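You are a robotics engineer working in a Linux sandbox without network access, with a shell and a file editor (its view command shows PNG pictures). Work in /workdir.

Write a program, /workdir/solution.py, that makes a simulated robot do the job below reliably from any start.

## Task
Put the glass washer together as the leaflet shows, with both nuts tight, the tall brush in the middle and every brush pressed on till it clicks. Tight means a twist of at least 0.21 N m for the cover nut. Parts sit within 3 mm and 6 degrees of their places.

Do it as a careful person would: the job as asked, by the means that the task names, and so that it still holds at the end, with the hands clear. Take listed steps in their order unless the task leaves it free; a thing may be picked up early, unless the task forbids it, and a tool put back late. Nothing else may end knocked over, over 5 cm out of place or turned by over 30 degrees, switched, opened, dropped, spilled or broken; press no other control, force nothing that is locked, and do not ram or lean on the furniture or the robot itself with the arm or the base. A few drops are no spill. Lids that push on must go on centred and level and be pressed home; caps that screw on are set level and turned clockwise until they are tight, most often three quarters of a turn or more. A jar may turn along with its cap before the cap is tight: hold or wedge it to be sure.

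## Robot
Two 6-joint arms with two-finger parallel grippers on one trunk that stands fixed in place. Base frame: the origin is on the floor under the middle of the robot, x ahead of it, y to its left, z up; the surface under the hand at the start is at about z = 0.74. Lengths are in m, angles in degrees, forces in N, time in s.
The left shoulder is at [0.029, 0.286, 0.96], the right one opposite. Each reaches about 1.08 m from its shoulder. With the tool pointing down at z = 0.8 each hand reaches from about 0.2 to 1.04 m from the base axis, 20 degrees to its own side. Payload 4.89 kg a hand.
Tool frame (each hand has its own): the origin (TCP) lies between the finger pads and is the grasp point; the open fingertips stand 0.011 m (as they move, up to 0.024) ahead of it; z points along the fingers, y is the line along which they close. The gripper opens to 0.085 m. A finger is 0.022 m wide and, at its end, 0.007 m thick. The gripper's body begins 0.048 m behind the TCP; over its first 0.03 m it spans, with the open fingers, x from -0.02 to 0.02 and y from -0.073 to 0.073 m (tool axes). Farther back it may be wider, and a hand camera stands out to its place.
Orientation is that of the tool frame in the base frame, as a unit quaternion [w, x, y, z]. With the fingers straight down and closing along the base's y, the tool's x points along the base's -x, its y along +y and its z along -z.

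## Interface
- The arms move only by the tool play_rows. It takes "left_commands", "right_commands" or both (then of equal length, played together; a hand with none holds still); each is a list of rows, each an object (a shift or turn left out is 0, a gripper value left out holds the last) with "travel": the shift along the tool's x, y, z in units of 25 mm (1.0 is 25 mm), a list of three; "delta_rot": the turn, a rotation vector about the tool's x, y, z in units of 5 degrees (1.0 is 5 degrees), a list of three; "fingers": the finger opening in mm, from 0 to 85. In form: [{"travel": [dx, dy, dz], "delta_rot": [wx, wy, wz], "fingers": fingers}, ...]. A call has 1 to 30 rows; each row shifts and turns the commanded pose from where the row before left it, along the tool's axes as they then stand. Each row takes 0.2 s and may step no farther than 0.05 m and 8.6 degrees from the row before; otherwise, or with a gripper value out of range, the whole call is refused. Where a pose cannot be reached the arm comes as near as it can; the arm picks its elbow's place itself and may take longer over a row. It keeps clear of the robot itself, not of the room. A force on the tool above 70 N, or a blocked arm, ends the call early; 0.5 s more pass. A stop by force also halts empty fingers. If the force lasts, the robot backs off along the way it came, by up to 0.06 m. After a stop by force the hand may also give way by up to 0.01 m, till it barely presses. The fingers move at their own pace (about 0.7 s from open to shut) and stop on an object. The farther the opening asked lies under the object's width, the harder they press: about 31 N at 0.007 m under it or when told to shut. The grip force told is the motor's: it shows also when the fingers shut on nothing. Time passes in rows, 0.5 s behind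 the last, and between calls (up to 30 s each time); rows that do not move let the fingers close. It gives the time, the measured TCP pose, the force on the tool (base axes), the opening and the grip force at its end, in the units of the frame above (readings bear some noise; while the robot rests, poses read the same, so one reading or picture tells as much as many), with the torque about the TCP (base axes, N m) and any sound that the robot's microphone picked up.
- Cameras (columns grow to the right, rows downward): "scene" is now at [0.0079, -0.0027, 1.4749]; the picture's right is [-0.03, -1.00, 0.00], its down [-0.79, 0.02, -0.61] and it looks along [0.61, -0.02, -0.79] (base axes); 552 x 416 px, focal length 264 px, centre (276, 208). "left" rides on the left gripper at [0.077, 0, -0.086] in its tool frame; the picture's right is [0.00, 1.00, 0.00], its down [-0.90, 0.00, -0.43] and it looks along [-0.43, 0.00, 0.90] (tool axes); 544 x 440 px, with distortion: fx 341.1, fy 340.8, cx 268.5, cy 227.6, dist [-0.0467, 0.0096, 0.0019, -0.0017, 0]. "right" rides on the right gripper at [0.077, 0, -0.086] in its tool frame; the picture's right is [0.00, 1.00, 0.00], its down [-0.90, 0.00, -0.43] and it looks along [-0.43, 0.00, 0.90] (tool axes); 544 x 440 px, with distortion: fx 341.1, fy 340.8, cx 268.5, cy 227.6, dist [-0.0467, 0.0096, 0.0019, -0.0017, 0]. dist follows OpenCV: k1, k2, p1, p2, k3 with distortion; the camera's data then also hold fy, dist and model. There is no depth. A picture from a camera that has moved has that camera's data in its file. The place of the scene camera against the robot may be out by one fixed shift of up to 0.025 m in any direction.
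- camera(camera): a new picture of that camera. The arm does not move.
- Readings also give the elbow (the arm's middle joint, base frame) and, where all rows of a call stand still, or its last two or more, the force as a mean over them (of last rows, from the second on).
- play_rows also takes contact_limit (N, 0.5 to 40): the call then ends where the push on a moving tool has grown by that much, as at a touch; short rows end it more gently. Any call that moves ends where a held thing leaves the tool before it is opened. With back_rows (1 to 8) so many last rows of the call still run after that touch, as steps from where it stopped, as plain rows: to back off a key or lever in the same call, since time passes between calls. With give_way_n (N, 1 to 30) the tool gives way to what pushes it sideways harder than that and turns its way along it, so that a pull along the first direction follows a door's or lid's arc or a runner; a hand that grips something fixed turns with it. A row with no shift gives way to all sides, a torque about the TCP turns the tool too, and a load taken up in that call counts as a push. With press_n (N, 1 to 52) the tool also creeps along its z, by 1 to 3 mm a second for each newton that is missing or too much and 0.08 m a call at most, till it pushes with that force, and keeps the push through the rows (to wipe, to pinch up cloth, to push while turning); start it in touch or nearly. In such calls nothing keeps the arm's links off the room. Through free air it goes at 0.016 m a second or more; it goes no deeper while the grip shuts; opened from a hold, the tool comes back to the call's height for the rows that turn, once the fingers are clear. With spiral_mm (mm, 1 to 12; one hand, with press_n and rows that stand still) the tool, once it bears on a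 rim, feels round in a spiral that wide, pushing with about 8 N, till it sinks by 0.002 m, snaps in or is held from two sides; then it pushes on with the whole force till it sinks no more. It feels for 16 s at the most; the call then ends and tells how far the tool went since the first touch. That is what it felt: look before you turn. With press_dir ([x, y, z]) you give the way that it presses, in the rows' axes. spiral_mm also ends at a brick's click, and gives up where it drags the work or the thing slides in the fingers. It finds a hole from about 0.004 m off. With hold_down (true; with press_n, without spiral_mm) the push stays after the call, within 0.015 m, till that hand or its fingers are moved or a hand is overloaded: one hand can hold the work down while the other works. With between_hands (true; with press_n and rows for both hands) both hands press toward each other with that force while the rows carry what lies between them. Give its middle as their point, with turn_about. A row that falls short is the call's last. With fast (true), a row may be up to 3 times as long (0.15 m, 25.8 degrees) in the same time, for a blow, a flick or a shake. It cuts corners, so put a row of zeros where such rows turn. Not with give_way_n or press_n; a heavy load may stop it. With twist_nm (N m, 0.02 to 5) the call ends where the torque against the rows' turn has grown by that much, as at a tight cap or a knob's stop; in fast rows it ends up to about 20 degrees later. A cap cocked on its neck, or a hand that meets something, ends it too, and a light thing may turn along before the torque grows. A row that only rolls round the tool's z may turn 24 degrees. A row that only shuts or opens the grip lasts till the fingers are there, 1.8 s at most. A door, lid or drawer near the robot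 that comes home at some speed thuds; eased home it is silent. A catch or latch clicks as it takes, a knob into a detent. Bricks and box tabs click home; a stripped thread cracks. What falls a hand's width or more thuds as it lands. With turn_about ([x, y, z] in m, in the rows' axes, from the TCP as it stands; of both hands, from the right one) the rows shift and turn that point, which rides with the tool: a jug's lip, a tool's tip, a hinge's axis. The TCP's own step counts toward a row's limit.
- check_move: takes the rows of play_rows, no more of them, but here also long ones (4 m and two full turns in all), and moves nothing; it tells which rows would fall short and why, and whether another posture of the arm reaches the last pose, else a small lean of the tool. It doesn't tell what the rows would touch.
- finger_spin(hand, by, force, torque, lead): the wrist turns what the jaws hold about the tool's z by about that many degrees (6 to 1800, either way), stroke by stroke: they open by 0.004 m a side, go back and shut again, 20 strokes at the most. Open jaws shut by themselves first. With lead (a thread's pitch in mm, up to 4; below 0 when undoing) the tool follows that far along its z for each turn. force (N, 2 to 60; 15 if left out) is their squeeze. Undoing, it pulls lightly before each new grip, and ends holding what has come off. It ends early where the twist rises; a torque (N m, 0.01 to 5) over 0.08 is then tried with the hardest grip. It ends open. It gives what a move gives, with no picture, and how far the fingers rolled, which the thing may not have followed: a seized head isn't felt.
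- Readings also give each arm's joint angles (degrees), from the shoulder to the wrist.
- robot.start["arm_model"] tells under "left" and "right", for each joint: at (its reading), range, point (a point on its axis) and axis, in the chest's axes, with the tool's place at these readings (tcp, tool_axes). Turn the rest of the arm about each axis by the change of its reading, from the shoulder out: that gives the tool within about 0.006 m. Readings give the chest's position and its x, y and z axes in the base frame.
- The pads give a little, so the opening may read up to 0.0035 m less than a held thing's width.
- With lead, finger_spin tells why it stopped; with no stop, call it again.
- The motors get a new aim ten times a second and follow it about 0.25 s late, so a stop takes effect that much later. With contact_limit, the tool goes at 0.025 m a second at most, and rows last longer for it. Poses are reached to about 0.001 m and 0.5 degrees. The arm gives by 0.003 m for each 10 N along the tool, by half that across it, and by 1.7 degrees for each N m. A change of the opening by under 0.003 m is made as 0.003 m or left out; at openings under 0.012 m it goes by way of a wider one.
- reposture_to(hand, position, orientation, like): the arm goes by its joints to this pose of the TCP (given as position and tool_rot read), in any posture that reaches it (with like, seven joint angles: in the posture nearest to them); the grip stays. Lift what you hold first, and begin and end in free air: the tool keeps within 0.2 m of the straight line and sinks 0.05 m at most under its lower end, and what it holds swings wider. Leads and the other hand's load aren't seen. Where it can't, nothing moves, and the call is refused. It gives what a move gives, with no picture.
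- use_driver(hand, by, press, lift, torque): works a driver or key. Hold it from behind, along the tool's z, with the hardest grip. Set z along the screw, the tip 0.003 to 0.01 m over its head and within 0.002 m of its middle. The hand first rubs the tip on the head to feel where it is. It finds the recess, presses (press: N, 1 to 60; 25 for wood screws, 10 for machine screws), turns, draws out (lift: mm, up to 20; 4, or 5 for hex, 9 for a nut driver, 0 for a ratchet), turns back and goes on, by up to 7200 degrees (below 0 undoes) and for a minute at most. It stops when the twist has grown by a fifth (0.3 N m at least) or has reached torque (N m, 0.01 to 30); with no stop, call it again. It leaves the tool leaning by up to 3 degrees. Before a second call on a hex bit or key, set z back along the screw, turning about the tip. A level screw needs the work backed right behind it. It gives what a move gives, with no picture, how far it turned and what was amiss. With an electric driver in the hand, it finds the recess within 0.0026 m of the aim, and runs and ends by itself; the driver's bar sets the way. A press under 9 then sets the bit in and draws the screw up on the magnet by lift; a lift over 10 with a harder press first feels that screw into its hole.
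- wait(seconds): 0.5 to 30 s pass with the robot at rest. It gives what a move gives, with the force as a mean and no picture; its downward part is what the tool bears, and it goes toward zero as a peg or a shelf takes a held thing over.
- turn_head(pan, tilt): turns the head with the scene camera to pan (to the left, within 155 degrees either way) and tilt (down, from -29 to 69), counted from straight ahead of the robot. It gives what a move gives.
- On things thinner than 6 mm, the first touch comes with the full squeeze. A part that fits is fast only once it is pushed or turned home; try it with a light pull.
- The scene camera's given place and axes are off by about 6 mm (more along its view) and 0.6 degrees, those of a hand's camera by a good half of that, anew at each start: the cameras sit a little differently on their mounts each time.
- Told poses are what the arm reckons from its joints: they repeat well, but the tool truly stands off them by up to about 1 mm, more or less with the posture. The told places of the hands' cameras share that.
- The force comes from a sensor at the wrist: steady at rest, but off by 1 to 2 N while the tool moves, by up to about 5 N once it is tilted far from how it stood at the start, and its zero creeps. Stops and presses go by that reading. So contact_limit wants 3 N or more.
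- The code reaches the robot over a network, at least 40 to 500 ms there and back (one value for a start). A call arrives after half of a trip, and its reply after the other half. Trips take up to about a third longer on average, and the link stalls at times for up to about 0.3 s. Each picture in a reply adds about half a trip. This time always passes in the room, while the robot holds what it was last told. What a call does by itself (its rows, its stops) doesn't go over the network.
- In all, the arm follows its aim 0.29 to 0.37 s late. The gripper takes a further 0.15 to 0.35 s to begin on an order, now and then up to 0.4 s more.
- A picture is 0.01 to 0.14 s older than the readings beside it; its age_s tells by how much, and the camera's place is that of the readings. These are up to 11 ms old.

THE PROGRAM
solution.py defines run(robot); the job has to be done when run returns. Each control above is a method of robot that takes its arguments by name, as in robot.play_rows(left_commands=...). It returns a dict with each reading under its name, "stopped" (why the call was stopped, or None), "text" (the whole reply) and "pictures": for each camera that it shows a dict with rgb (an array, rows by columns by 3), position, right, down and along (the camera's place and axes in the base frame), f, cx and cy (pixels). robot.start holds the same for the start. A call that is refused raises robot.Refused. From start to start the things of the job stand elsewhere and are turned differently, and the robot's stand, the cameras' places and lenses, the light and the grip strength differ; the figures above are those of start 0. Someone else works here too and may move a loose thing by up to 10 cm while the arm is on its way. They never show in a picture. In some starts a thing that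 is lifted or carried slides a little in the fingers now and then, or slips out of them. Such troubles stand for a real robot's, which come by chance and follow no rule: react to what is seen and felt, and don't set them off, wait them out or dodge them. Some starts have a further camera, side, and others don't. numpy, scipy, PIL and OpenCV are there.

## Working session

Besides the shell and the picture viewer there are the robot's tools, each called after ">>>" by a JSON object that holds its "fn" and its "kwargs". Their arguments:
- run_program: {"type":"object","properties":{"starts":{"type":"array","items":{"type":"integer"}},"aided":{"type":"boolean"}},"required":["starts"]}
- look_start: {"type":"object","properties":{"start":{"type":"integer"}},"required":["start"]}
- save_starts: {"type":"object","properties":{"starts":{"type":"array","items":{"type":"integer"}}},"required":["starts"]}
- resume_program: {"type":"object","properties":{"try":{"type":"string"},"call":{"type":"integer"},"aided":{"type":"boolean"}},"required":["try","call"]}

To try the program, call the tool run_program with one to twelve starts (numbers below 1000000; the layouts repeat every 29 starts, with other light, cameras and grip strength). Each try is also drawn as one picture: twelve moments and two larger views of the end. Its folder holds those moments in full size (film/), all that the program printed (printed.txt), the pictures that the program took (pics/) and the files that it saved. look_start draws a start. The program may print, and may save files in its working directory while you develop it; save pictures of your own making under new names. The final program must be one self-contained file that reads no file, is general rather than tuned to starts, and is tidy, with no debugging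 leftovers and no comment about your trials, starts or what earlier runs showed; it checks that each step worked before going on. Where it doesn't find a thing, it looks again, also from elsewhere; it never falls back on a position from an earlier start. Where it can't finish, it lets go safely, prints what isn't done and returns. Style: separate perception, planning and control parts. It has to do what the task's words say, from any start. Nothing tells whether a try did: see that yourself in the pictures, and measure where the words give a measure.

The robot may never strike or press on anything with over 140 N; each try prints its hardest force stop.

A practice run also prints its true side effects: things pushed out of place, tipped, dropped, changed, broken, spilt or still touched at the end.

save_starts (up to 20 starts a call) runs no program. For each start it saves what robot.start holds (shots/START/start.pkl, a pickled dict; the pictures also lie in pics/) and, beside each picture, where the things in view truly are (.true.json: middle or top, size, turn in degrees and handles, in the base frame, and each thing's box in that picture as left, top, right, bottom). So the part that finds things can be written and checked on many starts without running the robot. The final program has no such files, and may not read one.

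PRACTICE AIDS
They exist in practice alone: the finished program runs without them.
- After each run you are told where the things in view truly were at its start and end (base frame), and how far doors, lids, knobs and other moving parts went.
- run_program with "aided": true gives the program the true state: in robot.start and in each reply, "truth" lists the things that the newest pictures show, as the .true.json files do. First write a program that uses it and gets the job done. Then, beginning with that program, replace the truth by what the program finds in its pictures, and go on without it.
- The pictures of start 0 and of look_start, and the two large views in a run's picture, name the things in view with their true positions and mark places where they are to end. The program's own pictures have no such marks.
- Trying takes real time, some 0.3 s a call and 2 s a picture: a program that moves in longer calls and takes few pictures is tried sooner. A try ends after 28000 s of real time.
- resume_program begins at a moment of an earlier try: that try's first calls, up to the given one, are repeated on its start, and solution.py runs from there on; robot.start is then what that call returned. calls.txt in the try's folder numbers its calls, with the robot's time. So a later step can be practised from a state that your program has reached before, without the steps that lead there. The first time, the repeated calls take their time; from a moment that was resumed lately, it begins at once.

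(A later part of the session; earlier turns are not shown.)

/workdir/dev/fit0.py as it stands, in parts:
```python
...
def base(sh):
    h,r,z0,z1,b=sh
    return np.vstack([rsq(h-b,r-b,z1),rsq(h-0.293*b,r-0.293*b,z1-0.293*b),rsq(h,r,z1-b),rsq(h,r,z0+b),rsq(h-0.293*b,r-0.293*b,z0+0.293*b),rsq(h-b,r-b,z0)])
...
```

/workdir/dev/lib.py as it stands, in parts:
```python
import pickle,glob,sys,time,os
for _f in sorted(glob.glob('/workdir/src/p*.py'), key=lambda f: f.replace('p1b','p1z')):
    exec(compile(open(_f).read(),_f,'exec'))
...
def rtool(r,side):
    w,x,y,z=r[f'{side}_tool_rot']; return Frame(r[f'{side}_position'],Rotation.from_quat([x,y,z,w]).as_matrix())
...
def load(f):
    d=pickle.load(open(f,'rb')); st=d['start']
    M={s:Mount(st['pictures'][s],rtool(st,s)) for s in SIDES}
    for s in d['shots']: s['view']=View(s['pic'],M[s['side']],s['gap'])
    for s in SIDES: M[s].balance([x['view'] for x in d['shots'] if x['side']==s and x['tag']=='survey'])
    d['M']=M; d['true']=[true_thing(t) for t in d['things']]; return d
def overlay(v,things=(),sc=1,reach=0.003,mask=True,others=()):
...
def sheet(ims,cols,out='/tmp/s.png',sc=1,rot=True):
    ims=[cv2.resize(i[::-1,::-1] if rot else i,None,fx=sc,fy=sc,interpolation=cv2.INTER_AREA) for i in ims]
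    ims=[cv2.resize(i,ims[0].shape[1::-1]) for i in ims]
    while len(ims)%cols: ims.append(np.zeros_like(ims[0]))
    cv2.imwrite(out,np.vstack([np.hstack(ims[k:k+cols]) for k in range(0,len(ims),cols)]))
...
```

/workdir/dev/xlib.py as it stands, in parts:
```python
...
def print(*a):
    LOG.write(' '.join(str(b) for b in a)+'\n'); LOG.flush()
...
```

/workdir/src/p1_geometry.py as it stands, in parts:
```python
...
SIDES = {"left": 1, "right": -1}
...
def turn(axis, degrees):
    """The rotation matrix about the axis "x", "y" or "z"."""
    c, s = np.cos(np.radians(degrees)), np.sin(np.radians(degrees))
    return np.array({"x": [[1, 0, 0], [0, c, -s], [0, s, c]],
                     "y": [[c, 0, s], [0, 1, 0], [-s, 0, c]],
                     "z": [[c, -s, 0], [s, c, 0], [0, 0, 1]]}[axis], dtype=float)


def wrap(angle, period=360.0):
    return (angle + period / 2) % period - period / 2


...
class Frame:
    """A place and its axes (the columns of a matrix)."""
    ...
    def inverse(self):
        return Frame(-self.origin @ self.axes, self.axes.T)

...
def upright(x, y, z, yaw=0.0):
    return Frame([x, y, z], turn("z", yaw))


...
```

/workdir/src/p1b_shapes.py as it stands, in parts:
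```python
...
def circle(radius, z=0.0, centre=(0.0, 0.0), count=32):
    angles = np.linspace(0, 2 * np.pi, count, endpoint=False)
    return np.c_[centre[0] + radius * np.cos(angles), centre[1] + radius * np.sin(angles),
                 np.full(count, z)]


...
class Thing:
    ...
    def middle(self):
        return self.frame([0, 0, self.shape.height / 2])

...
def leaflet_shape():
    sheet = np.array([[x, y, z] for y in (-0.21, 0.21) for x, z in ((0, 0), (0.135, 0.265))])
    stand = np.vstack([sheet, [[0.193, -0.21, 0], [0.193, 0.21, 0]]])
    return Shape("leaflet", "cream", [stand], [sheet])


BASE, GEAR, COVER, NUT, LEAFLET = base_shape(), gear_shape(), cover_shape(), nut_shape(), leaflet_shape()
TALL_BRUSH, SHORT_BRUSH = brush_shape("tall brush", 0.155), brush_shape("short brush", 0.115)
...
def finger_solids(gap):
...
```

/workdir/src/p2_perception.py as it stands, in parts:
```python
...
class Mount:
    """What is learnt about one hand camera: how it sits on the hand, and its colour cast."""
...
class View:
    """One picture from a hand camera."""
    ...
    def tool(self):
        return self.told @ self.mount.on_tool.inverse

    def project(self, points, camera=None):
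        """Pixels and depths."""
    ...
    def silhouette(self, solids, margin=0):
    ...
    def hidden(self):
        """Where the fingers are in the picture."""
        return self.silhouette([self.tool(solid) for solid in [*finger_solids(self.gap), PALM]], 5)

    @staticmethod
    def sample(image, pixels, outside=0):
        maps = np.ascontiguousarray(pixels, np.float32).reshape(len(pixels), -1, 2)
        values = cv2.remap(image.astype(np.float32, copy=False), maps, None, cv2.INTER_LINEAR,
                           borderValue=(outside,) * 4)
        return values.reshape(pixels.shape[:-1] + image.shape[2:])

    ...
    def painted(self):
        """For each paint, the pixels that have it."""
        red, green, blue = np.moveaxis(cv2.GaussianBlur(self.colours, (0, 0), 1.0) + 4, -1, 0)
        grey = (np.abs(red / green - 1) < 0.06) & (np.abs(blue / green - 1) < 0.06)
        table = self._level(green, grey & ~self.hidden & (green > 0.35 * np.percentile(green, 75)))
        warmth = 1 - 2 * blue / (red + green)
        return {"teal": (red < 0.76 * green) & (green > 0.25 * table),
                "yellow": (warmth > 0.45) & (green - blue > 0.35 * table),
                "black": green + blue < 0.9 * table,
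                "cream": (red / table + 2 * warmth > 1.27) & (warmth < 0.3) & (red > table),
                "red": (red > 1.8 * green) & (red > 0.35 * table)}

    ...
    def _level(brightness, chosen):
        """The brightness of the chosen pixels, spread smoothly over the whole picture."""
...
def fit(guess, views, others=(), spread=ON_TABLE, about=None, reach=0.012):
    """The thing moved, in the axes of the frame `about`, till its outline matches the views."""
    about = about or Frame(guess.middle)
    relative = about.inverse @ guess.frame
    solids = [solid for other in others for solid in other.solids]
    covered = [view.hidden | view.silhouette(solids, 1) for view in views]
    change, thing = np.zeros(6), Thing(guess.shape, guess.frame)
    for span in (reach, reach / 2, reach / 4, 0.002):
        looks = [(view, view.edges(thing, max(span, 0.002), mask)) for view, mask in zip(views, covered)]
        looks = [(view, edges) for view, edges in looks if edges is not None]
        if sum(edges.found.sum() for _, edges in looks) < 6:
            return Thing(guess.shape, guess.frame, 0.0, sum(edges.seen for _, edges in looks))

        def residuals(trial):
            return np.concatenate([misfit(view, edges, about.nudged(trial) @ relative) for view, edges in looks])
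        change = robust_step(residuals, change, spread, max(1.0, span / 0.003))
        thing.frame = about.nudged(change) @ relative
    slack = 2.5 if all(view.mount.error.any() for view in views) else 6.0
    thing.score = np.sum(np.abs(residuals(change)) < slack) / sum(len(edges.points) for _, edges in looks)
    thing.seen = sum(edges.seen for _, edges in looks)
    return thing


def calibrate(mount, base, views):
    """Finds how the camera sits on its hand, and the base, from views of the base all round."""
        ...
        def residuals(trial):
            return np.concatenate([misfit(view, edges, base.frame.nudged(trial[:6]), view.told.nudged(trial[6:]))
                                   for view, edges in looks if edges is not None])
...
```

```bash
cd /workdir && cat > src/p2b_search.py <<'E'


def with_studs_found(base, views):
    """The base turned so that its x runs through the studs, which its outline does not tell."""
    def steel_share(frame):
        tips = frame([[x, y, z] for x, y in STUDS for z in (0.049, 0.051, 0.053)])
        votes = []
        for view in views:
            pixels = view.project(tips)[0]
            on_base = view.silhouette([frame(BASE.faces[0])]) & ~view.hidden
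            votes += list(view.sample(view.painted["teal"], pixels)[view.sample(on_base, pixels) == 1] < 0.5)
        return np.mean(votes) if votes else 0.5
    frame = max((base.frame, base.frame @ upright(0, 0, 0, 90)), key=steel_share)
    return Thing(BASE, frame, base.score, base.seen)


# --------------------------------------------------------------------------------------
# Searching: the views are laid onto a level grid, and footprints are matched against it.
# --------------------------------------------------------------------------------------

CELL = 0.004
GRID = np.stack(np.meshgrid(np.arange(0.10, 1.20, CELL), np.arange(-0.85, 0.85, CELL), indexing="ij"), axis=-1)


@dataclass
class Stance:
    """A way in which a shape can rest on the table."""
    shape: Shape
    frame: Frame                # over the middle of the footprint, from the table's top
    footprint: np.ndarray
    level: float                # the height at which the footprint shows
    yaws: tuple = (0,)
    alike: tuple = (0,)         # turns that leave the footprint as it is, but not the thing


def stances():
    flat, square = Frame([0, 0, 0]), range(0, 90, 6)
    yield Stance(LEAFLET, Frame([-0.02, 0, 0]), box((-0.02, 0.02), (-0.215, 0.215), [0]), 0.0, range(-40, 41, 4))
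    yield Stance(BASE, flat, BASE.faces[0], 0.016, square)
    yield Stance(COVER, flat, COVER.faces[0], 0.004, square, (0, 90))
    yield Stance(GEAR, flat, circle(0.034), 0.010)
    yield Stance(NUT, flat, circle(0.014), 0.012)
    for brush in BRUSHES:
        lying = Frame([-brush.height / 2, 0, BRUSH_RADIUS], turn("y", 90))
        footprint = box((0.005 - brush.height / 2, brush.height / 2 - 0.005), (-0.025, 0.025), [0])
        yield Stance(brush, lying, footprint, BRUSH_RADIUS, range(0, 180, 12), (0, 180))
        yield Stance(brush, flat, circle(0.024), 0.45 * brush.height)


def paint_map(views, paint, z, others):
    """For each cell at that height: 1 if the views show the paint there, -1 if not, 0 if unseen."""
    points = np.dstack([GRID, np.full(GRID.shape[:2], z)])
    solids = [solid for other in others for solid in other.solids]
    votes, count = 0, 0
    for view in views:
        pixels = view.project(points)[0]
        shown = ~(view.hidden | view.silhouette(solids))
        votes = votes + view.sample(shown * (2.0 * view.painted[paint] - 1), pixels)
        count = count + view.sample(shown, pixels)
    return votes / np.maximum(count, 1)


def footprint_template(footprint, yaw):
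    half = int(np.linalg.norm(footprint[:, :2], axis=1).max() / CELL) + 6
    corners = (footprint @ turn("z", yaw).T)[:, 1::-1] / CELL + half
    inside = np.zeros((2 * half + 1,) * 2, np.uint8)
    cv2.fillConvexPoly(inside, cv2.convexHull(np.round(corners * 16).astype(np.int32)), 1, shift=4)
    distance = ndimage.distance_transform_edt(1 - inside)
    around = (distance > 1) & (distance <= 4)
    return (inside / inside.sum() - around / around.sum()).astype(np.float32) / 2


def proposals(stance, views, others):
    """Rough guesses at where things rest in that stance, the likeliest first."""
    evidence = paint_map(views, stance.shape.paint, TABLE + stance.level, others)
    matches = np.array([cv2.filter2D(evidence, -1, footprint_template(stance.footprint, yaw),
                                     borderType=cv2.BORDER_CONSTANT) for yaw in stance.yaws])
    best = matches.max(axis=0)
    peaks = np.argwhere((best > 0.3) & (best == ndimage.maximum_filter(best, 9)))
    for i, j in sorted(peaks, key=lambda peak: -best[tuple(peak)])[:KIT[stance.shape] + 5]:
        for extra in stance.alike:
            place = upright(*GRID[i, j], TABLE, stance.yaws[matches[:, i, j].argmax()] + extra)
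            yield Thing(stance.shape, place @ stance.frame)


def overlapping(one, other):
    """Whether the middle of either lies within the other's footprint."""
    def covers(thing, point):
        hull = cv2.convexHull(np.vstack(thing.solids)[:, :2].astype(np.float32))
        return cv2.pointPolygonTest(hull, tuple(map(float, point[:2])), True) > -0.005
    return covers(one, other.middle) or covers(other, one.middle)


def believable(thing):
    return thing.score > 0.6 and thing.seen > 0.35


def search(shapes, views, others=()):
    """The things of those shapes that the views show, apart from the others, the surest first."""
    fitted = []
    for stance in stances():
        if stance.shape in shapes:
            reach = 0.03 if stance.shape is LEAFLET else 0.012
            fitted += [fit(guess, views, others, reach=reach) for guess in proposals(stance, views, others)]
    found = []
    for thing in sorted(filter(believable, fitted), key=lambda t: -t.score * t.seen / (t.seen + 0.15)):
        if not any(overlapping(thing, other) for other in [*found, *others]):
            found.append(thing)
    return found


def take_stock(views):
    """All things of the kit that the views show. Each kind found masks the search for the next."""
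    things = []
    for shapes in ([LEAFLET], [BASE, COVER], BRUSHES, [GEAR], [NUT]):
        for thing in search(shapes, views, things):
            if sum(other.shape is thing.shape for other in things) < KIT[thing.shape]:
                things.append(thing)
    return things
E
sed -i "s/key=lambda f: f.replace('p1b','p1z')/key=lambda f: f.replace('_','0')/" dev/lib.py
cat > dev/t_survey.py <<'E'
exec(open('/workdir/dev/lib.py').read())
def compare(found,true,verbose=True):
    out=[]; used=set()
    for t in true:
        c=[f for f in found if f.shape is t.shape and id(f) not in used]
        f=min(c,key=lambda f:np.linalg.norm(f.middle-t.middle),default=None)
        if f is None or np.linalg.norm(f.middle-t.middle)>0.02: out.append(f'MISS {t.shape.name}{t.middle[:2].round(2)}'); continue
        used.add(id(f)); a=''
        if t.shape in BRUSHES: a=' %.0f°'%np.degrees(np.arccos(np.clip(f.frame.axes[:,2]@t.frame.axes[:,2],-1,1)))
        elif t.shape in (BASE,COVER,LEAFLET): a=' %.0f°'%wrap(f.frame.yaw-t.frame.yaw,90 if t.shape is BASE else 180)
        if verbose: out.append('%s %.1f%s s%.2f/%.1f'%(t.shape.name[0],np.linalg.norm(f.middle-t.middle)*1000,a,f.score,f.seen))
    out+=[f'EXTRA {f.shape.name}{f.middle[:2].round(2)} s{f.score:.2f}/{f.seen:.1f}' for f in found if id(f) not in used]
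    return ' | '.join(out)
if __name__=='__main__':
  for f in sorted(glob.glob('runs/012*/data.pkl')):
    d=load(f); vs=[x['view'] for x in d['shots'] if x['tag']=='survey']
    t0=time.time(); th=take_stock(vs); print(f,'%.1fs'%(time.time()-t0),compare(th,d['true']))
E
python dev/t_survey.py
```

```text
runs/012_start12/data.pkl 4.5s b 3.4 -0° s0.81/3.3 | g 3.0 s0.82/2.6 | g 3.4 s0.65/2.0 | g 3.5 s1.00/2.9 | g 3.9 s0.98/3.6 | g 3.8 s1.00/2.0 | MISS cover[0.48 0.06] | t 3.8 0° s0.71/1.7 | s 4.5 1° s0.90/0.7 | s 4.4 0° s0.88/2.1 | s 4.1 0° s0.81/2.3 | s 4.4 0° s0.88/1.4 | n 4.8 s0.68/3.0 | n 4.3 s0.84/3.0 | MISS leaflet[0.73 0.01]
runs/012_start15/data.pkl 4.4s b 3.8 0° s0.74/3.1 | g 2.6 s0.88/2.4 | g 2.8 s1.00/2.0 | MISS gear[ 0.59 -0.46] | MISS gear[ 0.55 -0.31] | MISS gear[ 0.66 -0.26] | c 3.4 -0° s0.84/4.2 | t 2.5 0° s0.64/0.9 | MISS short brush[ 0.42 -0.34] | s 0.7 1° s0.61/3.1 | s 3.8 0° s0.94/2.2 | s 2.8 0° s0.94/1.2 | n 2.7 s0.82/4.4 | MISS nut[ 0.67 -0.1 ] | MISS leaflet[0.69 0.16]
runs/012_start26/data.pkl 4.5s b 2.3 -1° s0.66/3.4 | g 0.4 s0.95/3.6 | g 0.9 s0.97/4.0 | g 3.3 s0.96/3.4 | g 2.2 s0.96/3.7 | c 2.9 -0° s0.84/3.0 | t 4.0 0° s0.87/2.5 | s 1.8 0° s0.92/1.9 | s 3.7 0° s0.78/1.1 | s 4.3 1° s0.87/1.1 | s 1.8 0° s0.88/1.9 | n 4.6 s0.81/1.0 | n 2.9 s0.67/2.6 | g 5.3 s0.82/1.5 | l 4.6 1° s0.72/0.5
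runs/012_start34/data.pkl 4.5s b 4.5 0° s0.72/3.8 | g 4.6 s0.63/2.0 | g 3.0 s0.69/3.8 | g 4.8 s0.93/1.0 | g 4.8 s1.00/2.0 | g 4.5 s0.95/3.0 | c 2.9 0° s0.79/3.7 | t 7.2 2° s0.90/1.1 | s 5.5 0° s0.72/2.5 | s 4.6 0° s0.68/2.0 | s 2.9 0° s0.98/2.2 | s 2.1 0° s0.94/1.9 | n 5.6 s1.00/2.0 | n 5.6 s0.64/2.4 | MISS leaflet[ 0.85 -0.04]
runs/012_start4/data.pkl 4.3s b 3.8 -0° s0.68/3.3 | g 4.2 s0.71/3.1 | g 4.1 s1.00/2.0 | g 3.9 s0.96/3.0 | g 3.3 s0.85/2.7 | g 3.2 s0.94/2.0 | c 3.6 1° s0.78/4.3 | t 3.3 0° s0.93/2.2 | s 3.1 0° s0.99/1.2 | s 2.7 0° s0.98/1.5 | MISS short brush[0.6  0.33] | s 2.9 0° s0.97/1.4 | n 3.1 s0.73/5.4 | n 3.9 s0.69/2.9 | MISS leaflet[ 0.72 -0.05] | EXTRA short brush[ 0.99 -0.35] s0.62/0.5
runs/012_start9/data.pkl 4.4s b 0.4 -0° s0.79/3.3 | g 0.4 s1.00/2.0 | g 0.5 s1.00/2.0 | g 3.6 s0.73/2.2 | g 1.4 s0.81/2.7 | g 1.7 s0.75/3.6 | c 0.9 0° s0.93/3.6 | t 2.8 0° s0.61/3.0 | s 2.1 1° s0.69/1.8 | s 2.5 1° s0.65/1.9 | s 1.5 0° s0.94/1.9 | s 1.4 0° s0.92/1.6 | n 3.2 s0.82/4.0 | n 1.0 s0.77/3.4 | l 1.9 0° s0.85/1.4
```

```bash
cd /workdir && cat > dev/t_paint.py <<'E'
exec(open('/workdir/dev/lib.py').read())
def paints(v):
    im=np.full(v.rgb.shape,128,np.uint8)
    for k,c in dict(black=(0,0,0),teal=(160,160,0),cream=(220,255,255),yellow=(0,200,255),red=(0,0,255)).items(): im[v.painted[k]]=c
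    im[v.hidden]=(80,0,80); return im
if __name__=='__main__':
  ims=[]
  for n,ks in ((12,(2,6)),(34,(2,6)),(4,(2,5))):
    d=load(f'runs/012_start{n}/data.pkl'); L=[t for t in d['true'] if t.shape is LEAFLET]
    for k in ks: v=d['shots'][k]['view']; ims+=[overlay(v,L,reach=0.01),paints(v)]
  sheet(ims,4,sc=0.9)
E
python dev/t_paint.py
```

```text
(no output)
```

View /tmp/s.png

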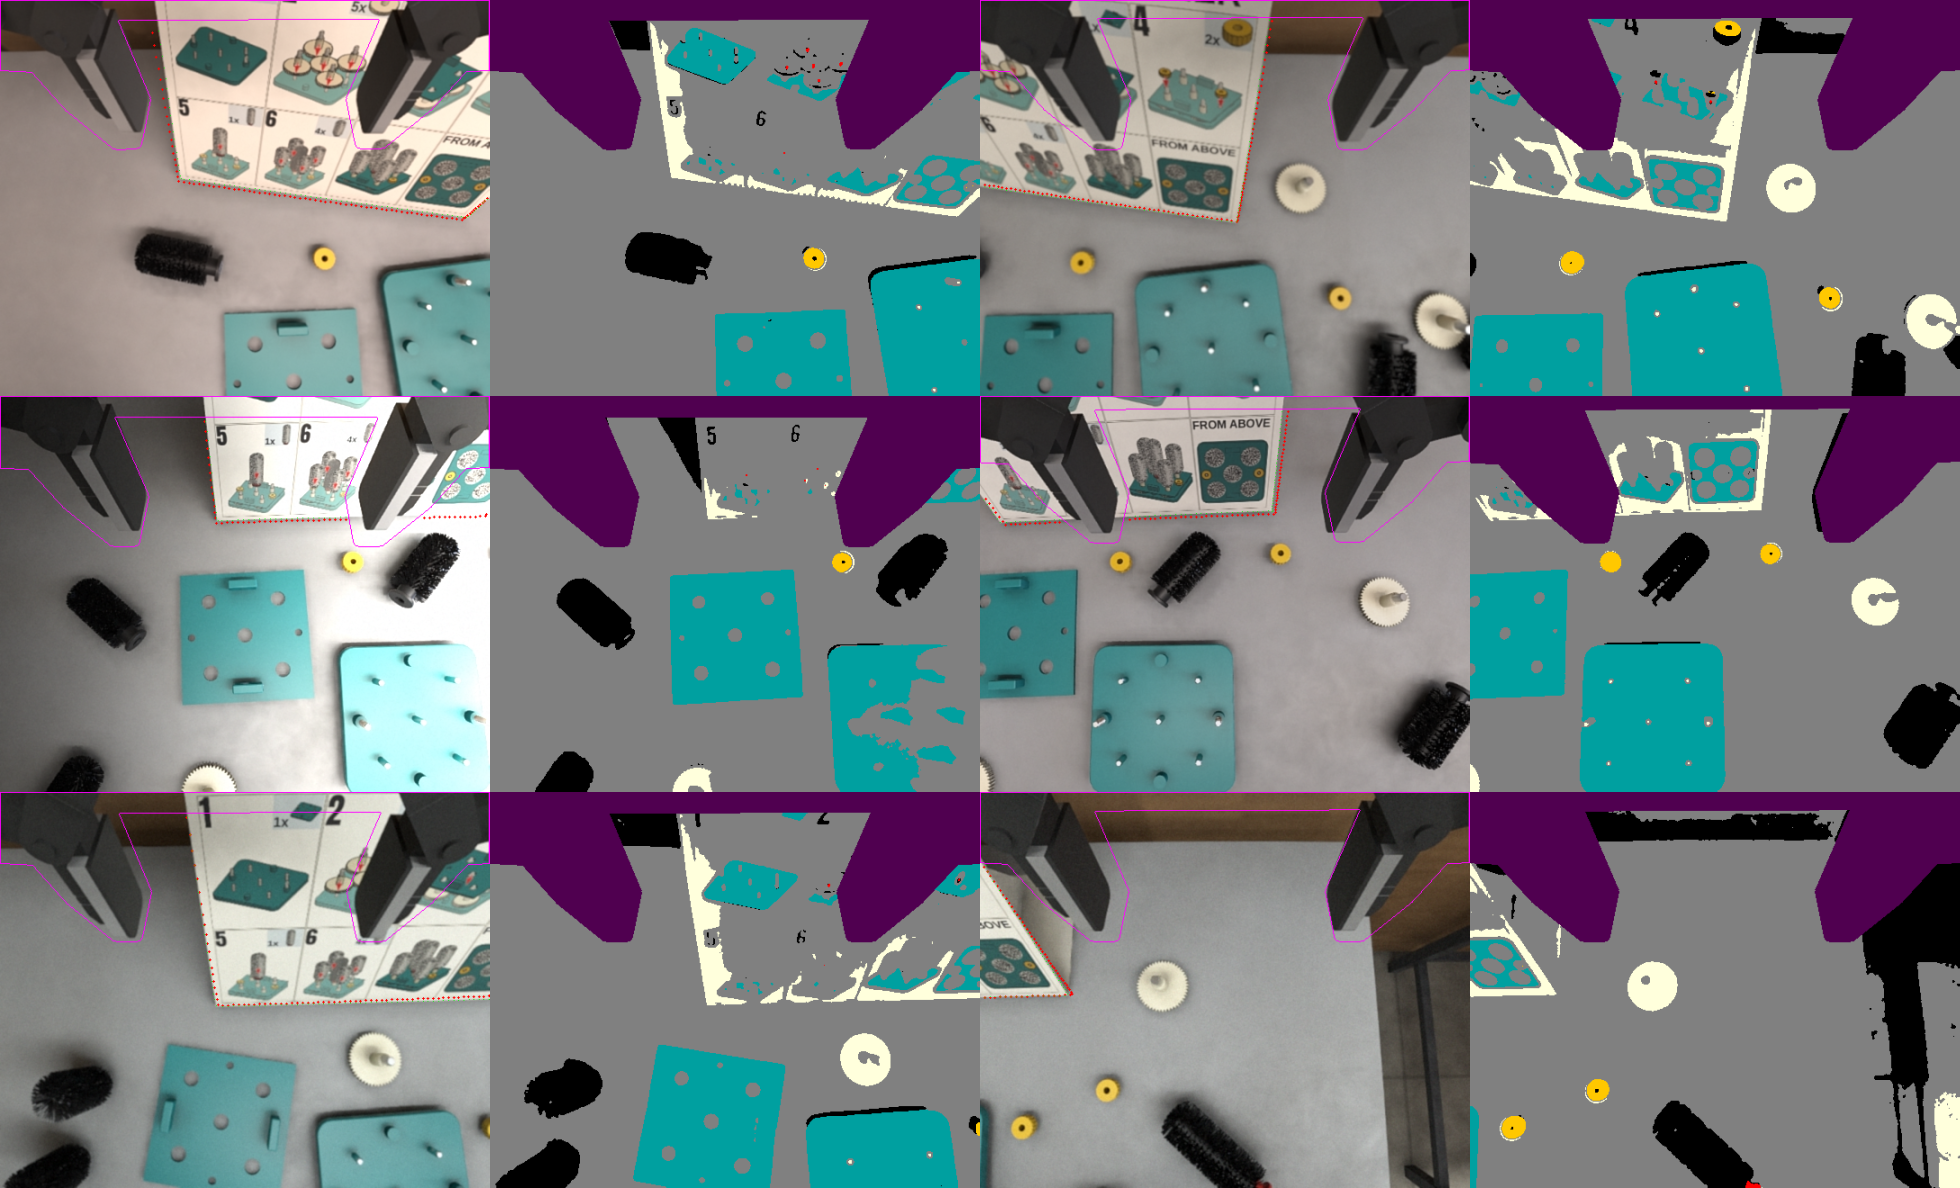

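```bash
cd /workdir && python - <<'E'
p='src/p2_perception.py'; s=open(p).read()
s=s.replace('''        """Where the fingers are in the picture."""
        return self.silhouette([self.tool(solid) for solid in [*finger_solids(self.gap), PALM]], 5)
''','''        """Where the picture tells nothing: behind the fingers, and where it is washed out."""
        fingers = self.silhouette([self.tool(solid) for solid in [*finger_solids(self.gap), PALM]], 5)
        return fingers | ndimage.minimum_filter(self.rgb.min(axis=2) > 245, 9)
''')
s=s.replace('''        table = self._level(green, grey & ~self.hidden & (green > 0.35 * np.percentile(green, 75)))
''','''        plain = ndimage.minimum_filter(green, 21) > 0.8 * ndimage.maximum_filter(green, 21)
        table = self._level(green, grey & plain & ~self.hidden & (green > 0.35 * np.percentile(green, 75)))
''')
open(p,'w').write(s)
p='src/p2b_search.py'; s=open(p).read()
s=s.replace("Stance(LEAFLET, Frame([-0.02, 0, 0]), box((-0.02, 0.02), (-0.215, 0.215), [0]), 0.0, range(-40, 41, 4))","Stance(LEAFLET, Frame([-0.006, 0, 0]), box((-0.004, 0.004), (-0.21, 0.21), [0]), 0.0, range(-40, 41, 2))")
s=s.replace('''def search(shapes''','''def fit_by_hand(guess, views, others):
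    """The two arms disagree a little, so each one's views get a fit of their own."""
    mounts = {view.mount for view in views}
    reach = 0.03 if guess.shape is LEAFLET else 0.012
    fits = [fit(guess, [view for view in views if view.mount is mount], others, reach=reach) for mount in mounts]
    seen = sum(thing.seen for thing in fits)
    score = sum(thing.score * thing.seen for thing in fits) / max(seen, 1e-9)
    return Thing(guess.shape, max(fits, key=lambda thing: thing.score * thing.seen).frame, score, seen)


def search(shapes''')
s=s.replace('''    fitted = []
    for stance in stances():
        if stance.shape in shapes:
            reach = 0.03 if stance.shape is LEAFLET else 0.012
            fitted += [fit(guess, views, others, reach=reach) for guess in proposals(stance, views, others)]
''','''    fitted = [fit_by_hand(guess, views, others) for stance in stances() if stance.shape in shapes
              for guess in proposals(stance, views, others)]
''')
open(p,'w').write(s)
E
cat >> dev/t_survey.py <<'E'
    B=[t for t in th if t.shape is BASE][0]
    for s in SIDES:
        cv=[x['view'] for x in d['shots'] if x['side']==s and x['tag']=='calib']
        b=with_studs_found(calibrate(d['M'][s],B,cv),cv); print(round(wrap(b.frame.yaw-[t for t in d['true'] if t.shape is BASE][0].frame.yaw,180),1),end=' ')
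    vs=[x['view'] for x in d['shots'] if x['tag'] in('survey','calib')]
    t0=time.time(); th=take_stock(vs); print('   CAL %.1fs'%(time.time()-t0),compare(th,d['true']))
E
python dev/t_survey.py
```

```text
runs/012_start12/data.pkl 4.0s b 3.7 -0° s0.98/3.3 | g 3.1 s0.97/2.5 | g 3.0 s1.00/2.0 | g 3.5 s1.00/2.9 | g 3.9 s0.98/3.6 | g 3.8 s1.00/2.0 | c 3.6 0° s0.95/3.8 | t 3.8 0° s0.71/1.7 | s 4.5 1° s0.90/0.7 | s 4.4 0° s0.88/2.1 | s 4.1 1° s0.86/2.4 | s 4.4 0° s0.88/1.4 | n 4.8 s0.95/3.0 | n 4.3 s0.84/3.0 | l 2.4 0° s0.91/1.6
-0.7 -0.2    CAL 7.8s b 1.7 -0° s0.84/12.8 | g 2.9 s0.97/2.5 | g 1.0 s1.00/2.0 | g 1.7 s0.97/5.4 | g 2.0 s0.98/3.8 | g 1.5 s0.95/2.9 | c 3.5 0° s0.61/7.7 | t 2.3 0° s0.66/1.8 | s 2.2 1° s0.83/0.7 | s 2.1 0° s0.65/4.0 | s 1.0 1° s0.71/2.4 | s 1.0 0° s0.78/1.4 | n 1.9 s0.79/8.0 | n 1.1 s0.84/11.3 | MISS leaflet[0.73 0.01]
runs/012_start15/data.pkl 3.9s b 3.7 -0° s0.86/3.1 | g 2.6 s1.00/2.3 | g 2.8 s1.00/2.0 | MISS gear[ 0.59 -0.46] | MISS gear[ 0.55 -0.31] | MISS gear[ 0.66 -0.26] | c 3.4 -0° s0.97/4.1 | t 2.4 0° s0.87/0.9 | MISS short brush[ 0.42 -0.34] | s 5.7 1° s0.66/3.1 | s 3.8 0° s0.94/2.2 | s 2.8 0° s0.94/1.2 | n 2.7 s0.97/4.4 | n 2.8 s0.69/3.2 | l 2.0 -0° s0.91/1.6
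-0.0 0.1    CAL 7.9s b 0.7 -0° s0.90/12.5 | g 0.6 s0.98/6.4 | g 0.9 s0.95/2.1 | g 0.9 s0.97/3.6 | g 0.4 s1.00/4.1 | g 0.1 s0.99/4.1 | c 1.2 -0° s0.76/7.6 | t 0.7 0° s0.95/2.2 | s 0.3 1° s0.83/1.8 | s 1.5 0° s0.84/6.3 | s 1.2 0° s0.89/2.2 | s 0.6 0° s0.85/1.2 | n 1.0 s0.93/9.8 | n 1.0 s0.93/5.4 | l 1.3 -0° s0.61/2.3
runs/012_start26/data.pkl 4.2s b 2.4 -1° s0.93/3.4 | g 0.4 s0.95/3.6 | g 0.9 s0.97/4.0 | g 3.3 s0.96/3.4 | g 2.2 s0.96/3.7 | c 2.9 -1° s0.98/3.0 | t 3.9 0° s0.96/2.5 | s 1.8 0° s0.92/1.9 | s 3.8 0° s0.92/1.1 | s 4.3 1° s0.87/1.1 | s 1.8 0° s0.88/1.9 | n 4.6 s0.81/1.0 | n 2.9 s0.95/2.7 | g 5.2 s1.00/1.5 | l 2.2 -0° s1.00/0.5
-0.8 -0.4    CAL 7.9s b 0.4 -1° s0.86/12.9 | g 1.3 s0.99/4.6 | g 2.0 s0.98/4.0 | g 1.7 s0.98/5.3 | g 2.6 s0.97/3.7 | c 1.2 -0° s0.79/4.4 | t 2.7 0° s0.88/4.0 | s 1.5 0° s0.71/1.9 | s 3.5 0° s0.81/1.2 | s 1.5 1° s0.89/1.1 | s 1.4 0° s0.88/1.9 | n 2.8 s0.93/2.8 | n 2.2 s0.84/5.0 | g 2.6 s0.96/4.1 | l 11.9 -2° s0.64/1.1
runs/012_start34/data.pkl 4.0s b 4.5 0° s0.98/3.6 | g 4.7 s0.84/2.0 | g 3.1 s0.93/3.2 | g 4.8 s0.93/1.0 | g 4.8 s1.00/2.0 | g 4.5 s0.95/3.0 | c 2.7 0° s0.95/3.6 | t 7.2 2° s0.90/1.1 | s 5.5 0° s0.72/2.5 | s 4.6 0° s0.92/2.0 | s 2.9 0° s0.98/2.2 | s 2.1 0° s0.94/1.9 | n 5.6 s1.00/2.0 | n 5.7 s1.00/2.4 | l 6.9 0° s0.95/0.7
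0.2 -0.3    CAL 7.6s b 1.2 -0° s0.90/13.0 | g 0.9 s0.91/8.7 | g 0.8 s0.91/3.2 | g 0.9 s0.93/1.0 | g 1.5 s0.99/3.3 | g 1.6 s0.97/4.1 | c 1.4 0° s0.79/7.3 | t 1.0 0° s0.83/1.1 | s 2.2 0° s0.81/2.7 | s 0.6 0° s0.88/5.0 | s 1.6 0° s0.87/2.1 | s 1.5 0° s0.84/1.9 | n 0.4 s0.94/3.5 | n 0.3 s0.98/6.1 | MISS leaflet[ 0.85 -0.04]
runs/012_start4/data.pkl 4.0s b 3.7 -1° s0.98/3.3 | g 4.4 s0.98/3.1 | g 4.1 s1.00/2.0 | g 3.9 s0.96/3.0 | g 3.3 s0.98/2.7 | g 4.5 s1.00/2.0 | c 3.6 1° s0.97/4.3 | t 3.3 0° s0.93/2.2 | s 3.1 0° s0.99/1.2 | s 2.7 0° s0.98/1.5 | s 3.4 0° s0.95/1.4 | s 2.9 0° s0.97/1.4 | n 3.6 s0.87/5.3 | n 3.9 s0.69/2.9 | l 4.8 -0° s0.86/1.6
-0.6 -0.2    CAL 7.5s b 0.7 -0° s0.88/12.7 | g 1.0 s0.97/9.8 | g 1.4 s0.99/2.0 | g 2.1 s0.96/3.2 | g 1.4 s0.96/8.9 | g 1.5 s1.00/6.0 | c 1.9 1° s0.74/8.0 | t 2.1 0° s0.88/2.2 | s 1.9 0° s0.87/1.2 | s 1.1 1° s0.80/2.0 | s 1.2 0° s0.86/1.4 | s 1.7 0° s0.95/1.4 | n 1.2 s0.82/12.2 | n 2.2 s0.73/5.9 | MISS leaflet[ 0.72 -0.05]
runs/012_start9/data.pkl 3.9s b 0.6 0° s0.83/3.3 | g 0.4 s1.00/2.0 | g 0.5 s1.00/2.0 | g 3.7 s0.88/2.2 | g 1.8 s0.84/2.7 | g 2.2 s0.78/3.6 | c 0.9 0° s0.98/3.6 | t 3.2 0° s0.70/3.0 | s 2.1 1° s0.69/1.8 | s 2.5 1° s0.65/1.9 | s 1.5 0° s0.94/1.9 | s 1.4 0° s0.92/1.6 | n 3.4 s0.86/4.0 | n 1.1 s0.93/3.4 | l 2.2 0° s0.98/1.4
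0.4 0.4    CAL 7.6s b 0.5 0° s0.90/12.8 | g 0.9 s0.98/6.8 | g 0.3 s1.00/2.0 | g 1.0 s0.96/8.1 | g 0.6 s0.99/3.8 | g 1.1 s0.98/5.3 | c 0.6 0° s0.74/6.6 | t 0.4 0° s0.76/6.2 | s 0.8 0° s0.82/1.8 | s 0.5 0° s0.81/2.4 | s 0.8 1° s0.90/1.9 | s 1.0 0° s0.89/1.5 | n 1.1 s0.92/4.8 | n 1.0 s0.96/9.7 | MISS leaflet[0.73 0.17]
```

```bash
cd /workdir && python - <<'E'
p='src/p2_perception.py'; s=open(p).read()
s=s.replace('''    slack = 2.5 if all(view.mount.error.any() for view in views) else 6.0
    thing.score = np.sum(np.abs(residuals(change)) < slack)''','''    thing.score = np.sum(np.abs(residuals(change)) < 3.5)''')
open(p,'w').write(s)
p='src/p1b_shapes.py'; s=open(p).read()
s=s.replace('[stand], [sheet])','[stand], [sheet], rough=0.0025)')
open(p,'w').write(s)
p='src/p2b_search.py'; s=open(p).read()
a=s.index('def fit_by_hand'); b=s.index('def search(')
s=s[:a]+'''def fit_by_hand(guess, views, others):
    """Views are fitted together only where they agree: from one hand, with its camera calibrated."""
    groups = {}
    for view in views:
        groups.setdefault(view.mount if view.mount.error.any() else view, []).append(view)
    reach = 0.03 if guess.shape is LEAFLET else 0.012
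    fits = [fit(guess, group, others, reach=reach) for group in groups.values()]
    seen = sum(thing.seen for thing in fits)
    score = sum(thing.score * thing.seen for thing in fits) / max(seen, 1e-9)
    return Thing(guess.shape, max(fits, key=lambda thing: thing.score * thing.seen).frame, score, seen)


'''+s[b:]
open(p,'w').write(s)
E
python dev/t_survey.py | sed 's/ | /|/g'
cat > dev/t_held.py <<'E'
exec(open('/workdir/dev/lib.py').read())
st=pickle.load(open('shots/0/start.pkl','rb'))
M={s:Mount(st['pictures'][s],rtool(st,s)) for s in SIDES}
for s in SIDES: M[s].error=np.load(f'dev/he0_{s[0].upper()}.npy')[4:10]
def V(f,gap):
    d=pickle.load(open(f,'rb')); s=list(d['pictures'])[0]; return View(d['pictures'][s],M[s],gap),s
flip=turn('y',180)
ims=[]
def held(f,shape,rel,gap,spread):
    v,s=V(f,gap); t=fit(Thing(shape,v.tool@rel),[v],spread=spread,about=v.tool,reach=0.008)
    r=v.tool.inverse@t.frame; e=Rotation.from_matrix(r.axes@rel.axes.T).as_rotvec(degrees=True)
    print(f[5:],s,(r.origin*1000).round(2),e.round(2),'sc %.2f seen %.2f'%(t.score,t.seen),'world z %.4f tilt %.2f'%(t.frame.origin[2],t.frame.tilt)); ims.append(overlay(v,[t],sc=2))
SP=(0.005,0.002,0.005,0.02,0.1,0)
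for f in ['006_start0/g_grip','006_start0/g_hover','007_start0/gh00','007_start0/gh11','007_start0/gh-11','007_start0/gh1-1','007_start0/gh-1-1']: held(f'runs/{f}.pkl',GEAR,Frame([0,0,0.037],flip),0.0177,SP)
for f in ['n_up','n_hover']: held(f'runs/008_start0/{f}.pkl',NUT,Frame([0,0,0.0265],flip),0.0285,SP)
for f in ['c_up','c_mid','c_hover']: held(f'runs/007_start0/{f}.pkl',COVER,Frame([0,0.07,0.031],flip),0.012,(0.005,0.002,0.005,0.05,0.1,0.05))
for f,b in [('thover',TALL_BRUSH),('tB2',TALL_BRUSH),('shover',SHORT_BRUSH),('sB2',SHORT_BRUSH)]: held(f'runs/011_start0/{f}.pkl',b,Frame([0,0,b.height-0.022],flip),0.052,SP)
sheet([ims[k] for k in (0,4,7,9,11,12,13,14)],4,sc=0.45)
E
python dev/t_held.py
```

```text
runs/012_start12/data.pkl 3.5s b 3.3 -0° s0.98/3.3|g 3.8 s0.97/2.5|g 3.5 s1.00/2.0|g 2.9 s1.00/2.9|g 3.6 s0.98/3.7|g 3.7 s1.00/2.0|c 4.0 -0° s0.99/3.8|t 1.1 0° s0.69/1.7|s 4.6 1° s0.78/0.8|s 3.8 0° s0.88/2.1|s 4.6 0° s0.87/2.3|s 3.4 0° s0.85/1.4|n 4.2 s0.95/3.0|n 4.9 s0.98/2.9|l 2.4 0° s0.98/1.6
-0.7 -0.2    CAL 7.4s b 1.7 -0° s0.89/12.8|g 2.9 s0.97/2.5|g 2.2 s1.00/2.0|g 1.7 s0.97/5.4|g 2.0 s0.98/3.8|g 1.5 s0.95/2.9|c 3.6 0° s0.75/7.7|t 2.3 0° s0.73/1.8|s 2.2 1° s0.91/0.7|s 2.1 0° s0.73/4.0|s 1.0 1° s0.86/2.4|s 1.0 0° s0.86/1.4|n 1.9 s0.92/8.0|n 1.1 s0.90/11.3|l 0.6 1° s0.75/3.1
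runs/012_start15/data.pkl 3.5s b 3.2 0° s0.83/3.1|g 2.2 s1.00/2.3|g 2.3 s1.00/2.0|g 6.9 s0.97/3.6|g 1.1 s1.00/3.3|g 2.0 s0.99/3.2|c 3.3 -0° s0.98/4.1|t 3.2 0° s1.00/0.8|s 2.9 0° s0.95/1.6|s 6.2 0° s0.90/3.1|s 4.0 1° s0.93/2.2|s 2.3 0° s0.92/1.2|n 2.9 s0.96/4.4|n 2.7 s0.86/3.2|l 2.4 -0° s0.94/1.5
-0.0 0.1    CAL 7.5s b 0.7 -0° s0.92/12.5|g 0.6 s0.98/6.4|g 0.9 s0.95/2.1|g 0.9 s0.97/3.6|g 0.4 s1.00/4.1|g 0.1 s0.99/4.1|c 1.2 -0° s0.84/7.6|t 0.7 0° s0.98/2.2|s 0.3 1° s0.89/1.8|s 1.5 0° s0.89/6.3|s 1.2 0° s0.97/2.2|s 0.6 0° s0.94/1.2|n 1.0 s0.98/9.7|n 1.0 s0.96/5.4|l 1.3 -0° s0.74/2.3
runs/012_start26/data.pkl 3.7s b 5.5 -1° s0.88/3.4|g 2.0 s1.00/3.6|g 2.9 s0.98/4.0|g 4.9 s1.00/3.4|g 3.5 s0.97/3.7|c 2.2 -1° s0.98/3.0|t 3.6 0° s0.94/2.4|s 2.7 0° s0.96/1.9|s 3.7 0° s0.91/1.1|s 4.0 1° s0.89/1.1|s 2.0 0° s0.90/1.9|n 4.6 s0.81/1.0|n 2.5 s1.00/2.3|g 5.2 s0.94/1.6|l 2.4 -0° s1.00/0.5
-0.8 -0.4    CAL 8.0s b 0.4 -1° s0.91/12.9|g 1.2 s0.99/4.6|g 2.0 s0.98/4.0|g 1.7 s0.98/5.3|g 2.6 s0.98/3.7|c 1.2 -0° s0.84/4.4|t 2.7 0° s0.91/4.0|s 1.5 0° s0.90/1.9|s 3.5 0° s0.91/1.2|s 1.5 1° s0.93/1.1|s 1.4 0° s0.94/1.9|n 2.8 s0.96/2.8|n 2.2 s0.91/5.0|g 2.6 s0.96/4.1|l 12.5 -2° s0.78/1.1
runs/012_start34/data.pkl 3.8s b 5.9 0° s0.97/3.6|g 4.7 s0.84/2.0|g 2.9 s0.92/3.2|g 4.8 s0.93/1.0|g 3.8 s1.00/2.0|g 4.5 s1.00/3.0|c 2.2 0° s0.96/3.6|t 5.9 0° s0.92/1.1|s 9.6 0° s0.79/2.6|s 4.5 0° s0.92/2.0|s 3.4 0° s0.87/2.2|s 4.1 0° s0.97/1.9|n 5.0 s1.00/2.0|n 4.2 s0.98/2.4|l 7.0 0° s0.98/0.6
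0.2 -0.3    CAL 7.5s b 1.2 -0° s0.94/13.0|g 0.9 s0.91/8.7|g 0.8 s0.92/3.2|g 0.9 s0.93/1.0|g 1.5 s0.99/3.3|g 1.6 s0.97/4.1|c 1.4 0° s0.86/7.3|t 1.0 0° s0.91/1.1|s 2.2 0° s0.87/2.7|s 0.6 0° s0.92/5.0|s 1.6 0° s0.94/2.1|s 1.5 0° s0.92/1.9|n 0.4 s0.94/3.5|n 0.3 s1.00/6.1|MISS leaflet[ 0.85 -0.04]
runs/012_start4/data.pkl 3.5s b 3.7 -0° s0.99/3.3|g 3.5 s0.99/3.1|g 4.1 s1.00/2.0|g 4.3 s1.00/2.9|g 2.6 s0.98/2.7|g 4.5 s1.00/2.0|c 3.2 0° s0.98/4.3|t 4.2 0° s0.97/2.2|s 3.7 0° s0.98/1.2|s 3.7 1° s1.00/1.5|s 4.1 0° s0.96/1.4|s 2.9 0° s0.98/1.4|n 7.4 s0.98/5.3|n 4.3 s0.88/2.9|l 5.0 -0° s0.98/1.6
-0.6 -0.2    CAL 7.1s b 0.7 -0° s0.91/12.7|g 1.0 s0.97/9.8|g 1.4 s1.00/2.0|g 2.1 s0.96/3.2|g 1.4 s0.97/8.9|g 1.5 s1.00/6.0|c 1.9 1° s0.84/8.0|t 2.1 0° s0.92/2.2|s 1.9 0° s0.92/1.2|s 1.0 1° s0.85/2.0|s 1.2 0° s0.95/1.4|s 1.7 0° s0.96/1.4|n 1.2 s0.86/12.2|n 2.2 s0.83/5.9|l 2.1 0° s0.63/2.4
runs/012_start9/data.pkl 3.6s b 1.0 0° s0.80/3.3|g 0.8 s1.00/2.0|g 0.9 s1.00/2.0|g 3.6 s0.98/2.1|g 1.6 s0.98/2.7|g 5.4 s1.00/3.6|c 1.6 0° s0.98/3.6|t 6.8 0° s0.83/3.0|s 1.7 1° s0.84/1.8|s 6.0 0° s0.82/1.9|s 1.5 1° s0.89/1.9|s 1.0 0° s0.95/1.6|n 6.4 s0.98/4.0|n 0.9 s0.99/3.3|l 1.3 0° s0.98/1.4
0.4 0.4    CAL 6.7s b 0.5 0° s0.91/12.8|g 0.9 s0.98/6.8|g 0.3 s1.00/2.0|g 1.0 s0.96/8.1|g 0.6 s0.99/3.8|g 1.1 s0.98/5.3|c 0.6 0° s0.85/6.6|t 0.4 0° s0.83/6.2|s 0.8 0° s0.93/1.8|s 0.5 0° s0.88/2.4|s 0.8 1° s0.93/1.9|s 1.0 0° s0.91/1.5|n 1.1 s0.98/4.8|n 1.1 s0.98/9.7|l 0.8 0° s0.72/2.1
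006_start0/g_grip.pkl left [-1.16 -0.71 35.77] [ 0.39  0.5  -0.  ] sc 0.86 seen 0.65 world z 0.7411 tilt 0.67
006_start0/g_hover.pkl left [-0.01 -0.8  33.59] [ 0.02 -2.87  0.  ] sc 0.90 seen 0.66 world z 0.7937 tilt 2.83
007_start0/gh00.pkl left [ 0.07 -0.8  33.75] [ 0.07 -2.73  0.  ] sc 0.90 seen 0.66 world z 0.7896 tilt 2.64
007_start0/gh11.pkl right [ 0.55 -0.3  37.26] [-0.69 -1.89 -0.  ] sc 0.86 seen 0.64 world z 0.7851 tilt 1.78
007_start0/gh-11.pkl right [ 2.    0.08 36.43] [-0.31 -0.36  0.  ] sc 0.90 seen 0.66 world z 0.7870 tilt 0.54
007_start0/gh1-1.pkl right [ 2.74  0.31 35.92] [-0.6   0.74 -0.  ] sc 0.93 seen 0.66 world z 0.7869 tilt 0.88
007_start0/gh-1-1.pkl left [ 0.01 -0.22 37.8 ] [-0.52 -2.3   0.  ] sc 0.93 seen 0.66 world z 0.7855 tilt 2.36
008_start0/n_up.pkl right [ 0.11  0.43 26.44] [-0.04  0.55 -0.  ] sc 1.00 seen 0.50 world z 0.8404 tilt 0.57
008_start0/n_hover.pkl right [ 0.54  0.39 25.96] [0.04 1.17 0.  ] sc 1.00 seen 0.50 world z 0.8000 tilt 1.24
007_start0/c_up.pkl left [-0.73 70.   31.05] [-0.01 -0.46 -0.05] sc 0.07 seen 0.37 world z 0.8413 tilt 0.68
007_start0/c_mid.pkl left [-1.2  69.86 31.14] [ 0.12 -0.37  0.39] sc 0.08 seen 0.37 world z 0.8009 tilt 0.35
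007_start0/c_hover.pkl left [-0.83 70.   31.06] [ 0.   -0.45  0.04] sc 0.07 seen 0.37 world z 0.8237 tilt 0.46
011_start0/thover.pkl left [  2.43  -1.22 133.06] [ 0.31  0.54 -0.  ] sc 0.95 seen 0.44 world z 0.8256 tilt 0.41
011_start0/tB2.pkl left [  0.53  -1.61 132.65] [ 0.51 -0.5  -0.  ] sc 0.65 seen 0.43 world z 1.0194 tilt 45.28
011_start0/shover.pkl right [-2.24  0.34 96.74] [-0.03 -1.38 -0.  ] sc 0.77 seen 0.38 world z 0.8206 tilt 1.48
011_start0/sB2.pkl right [-3.41 -0.27 96.22] [ 0.44 -2.39 -0.  ] sc 0.94 seen 0.40 world z 1.0426 tilt 44.49
```

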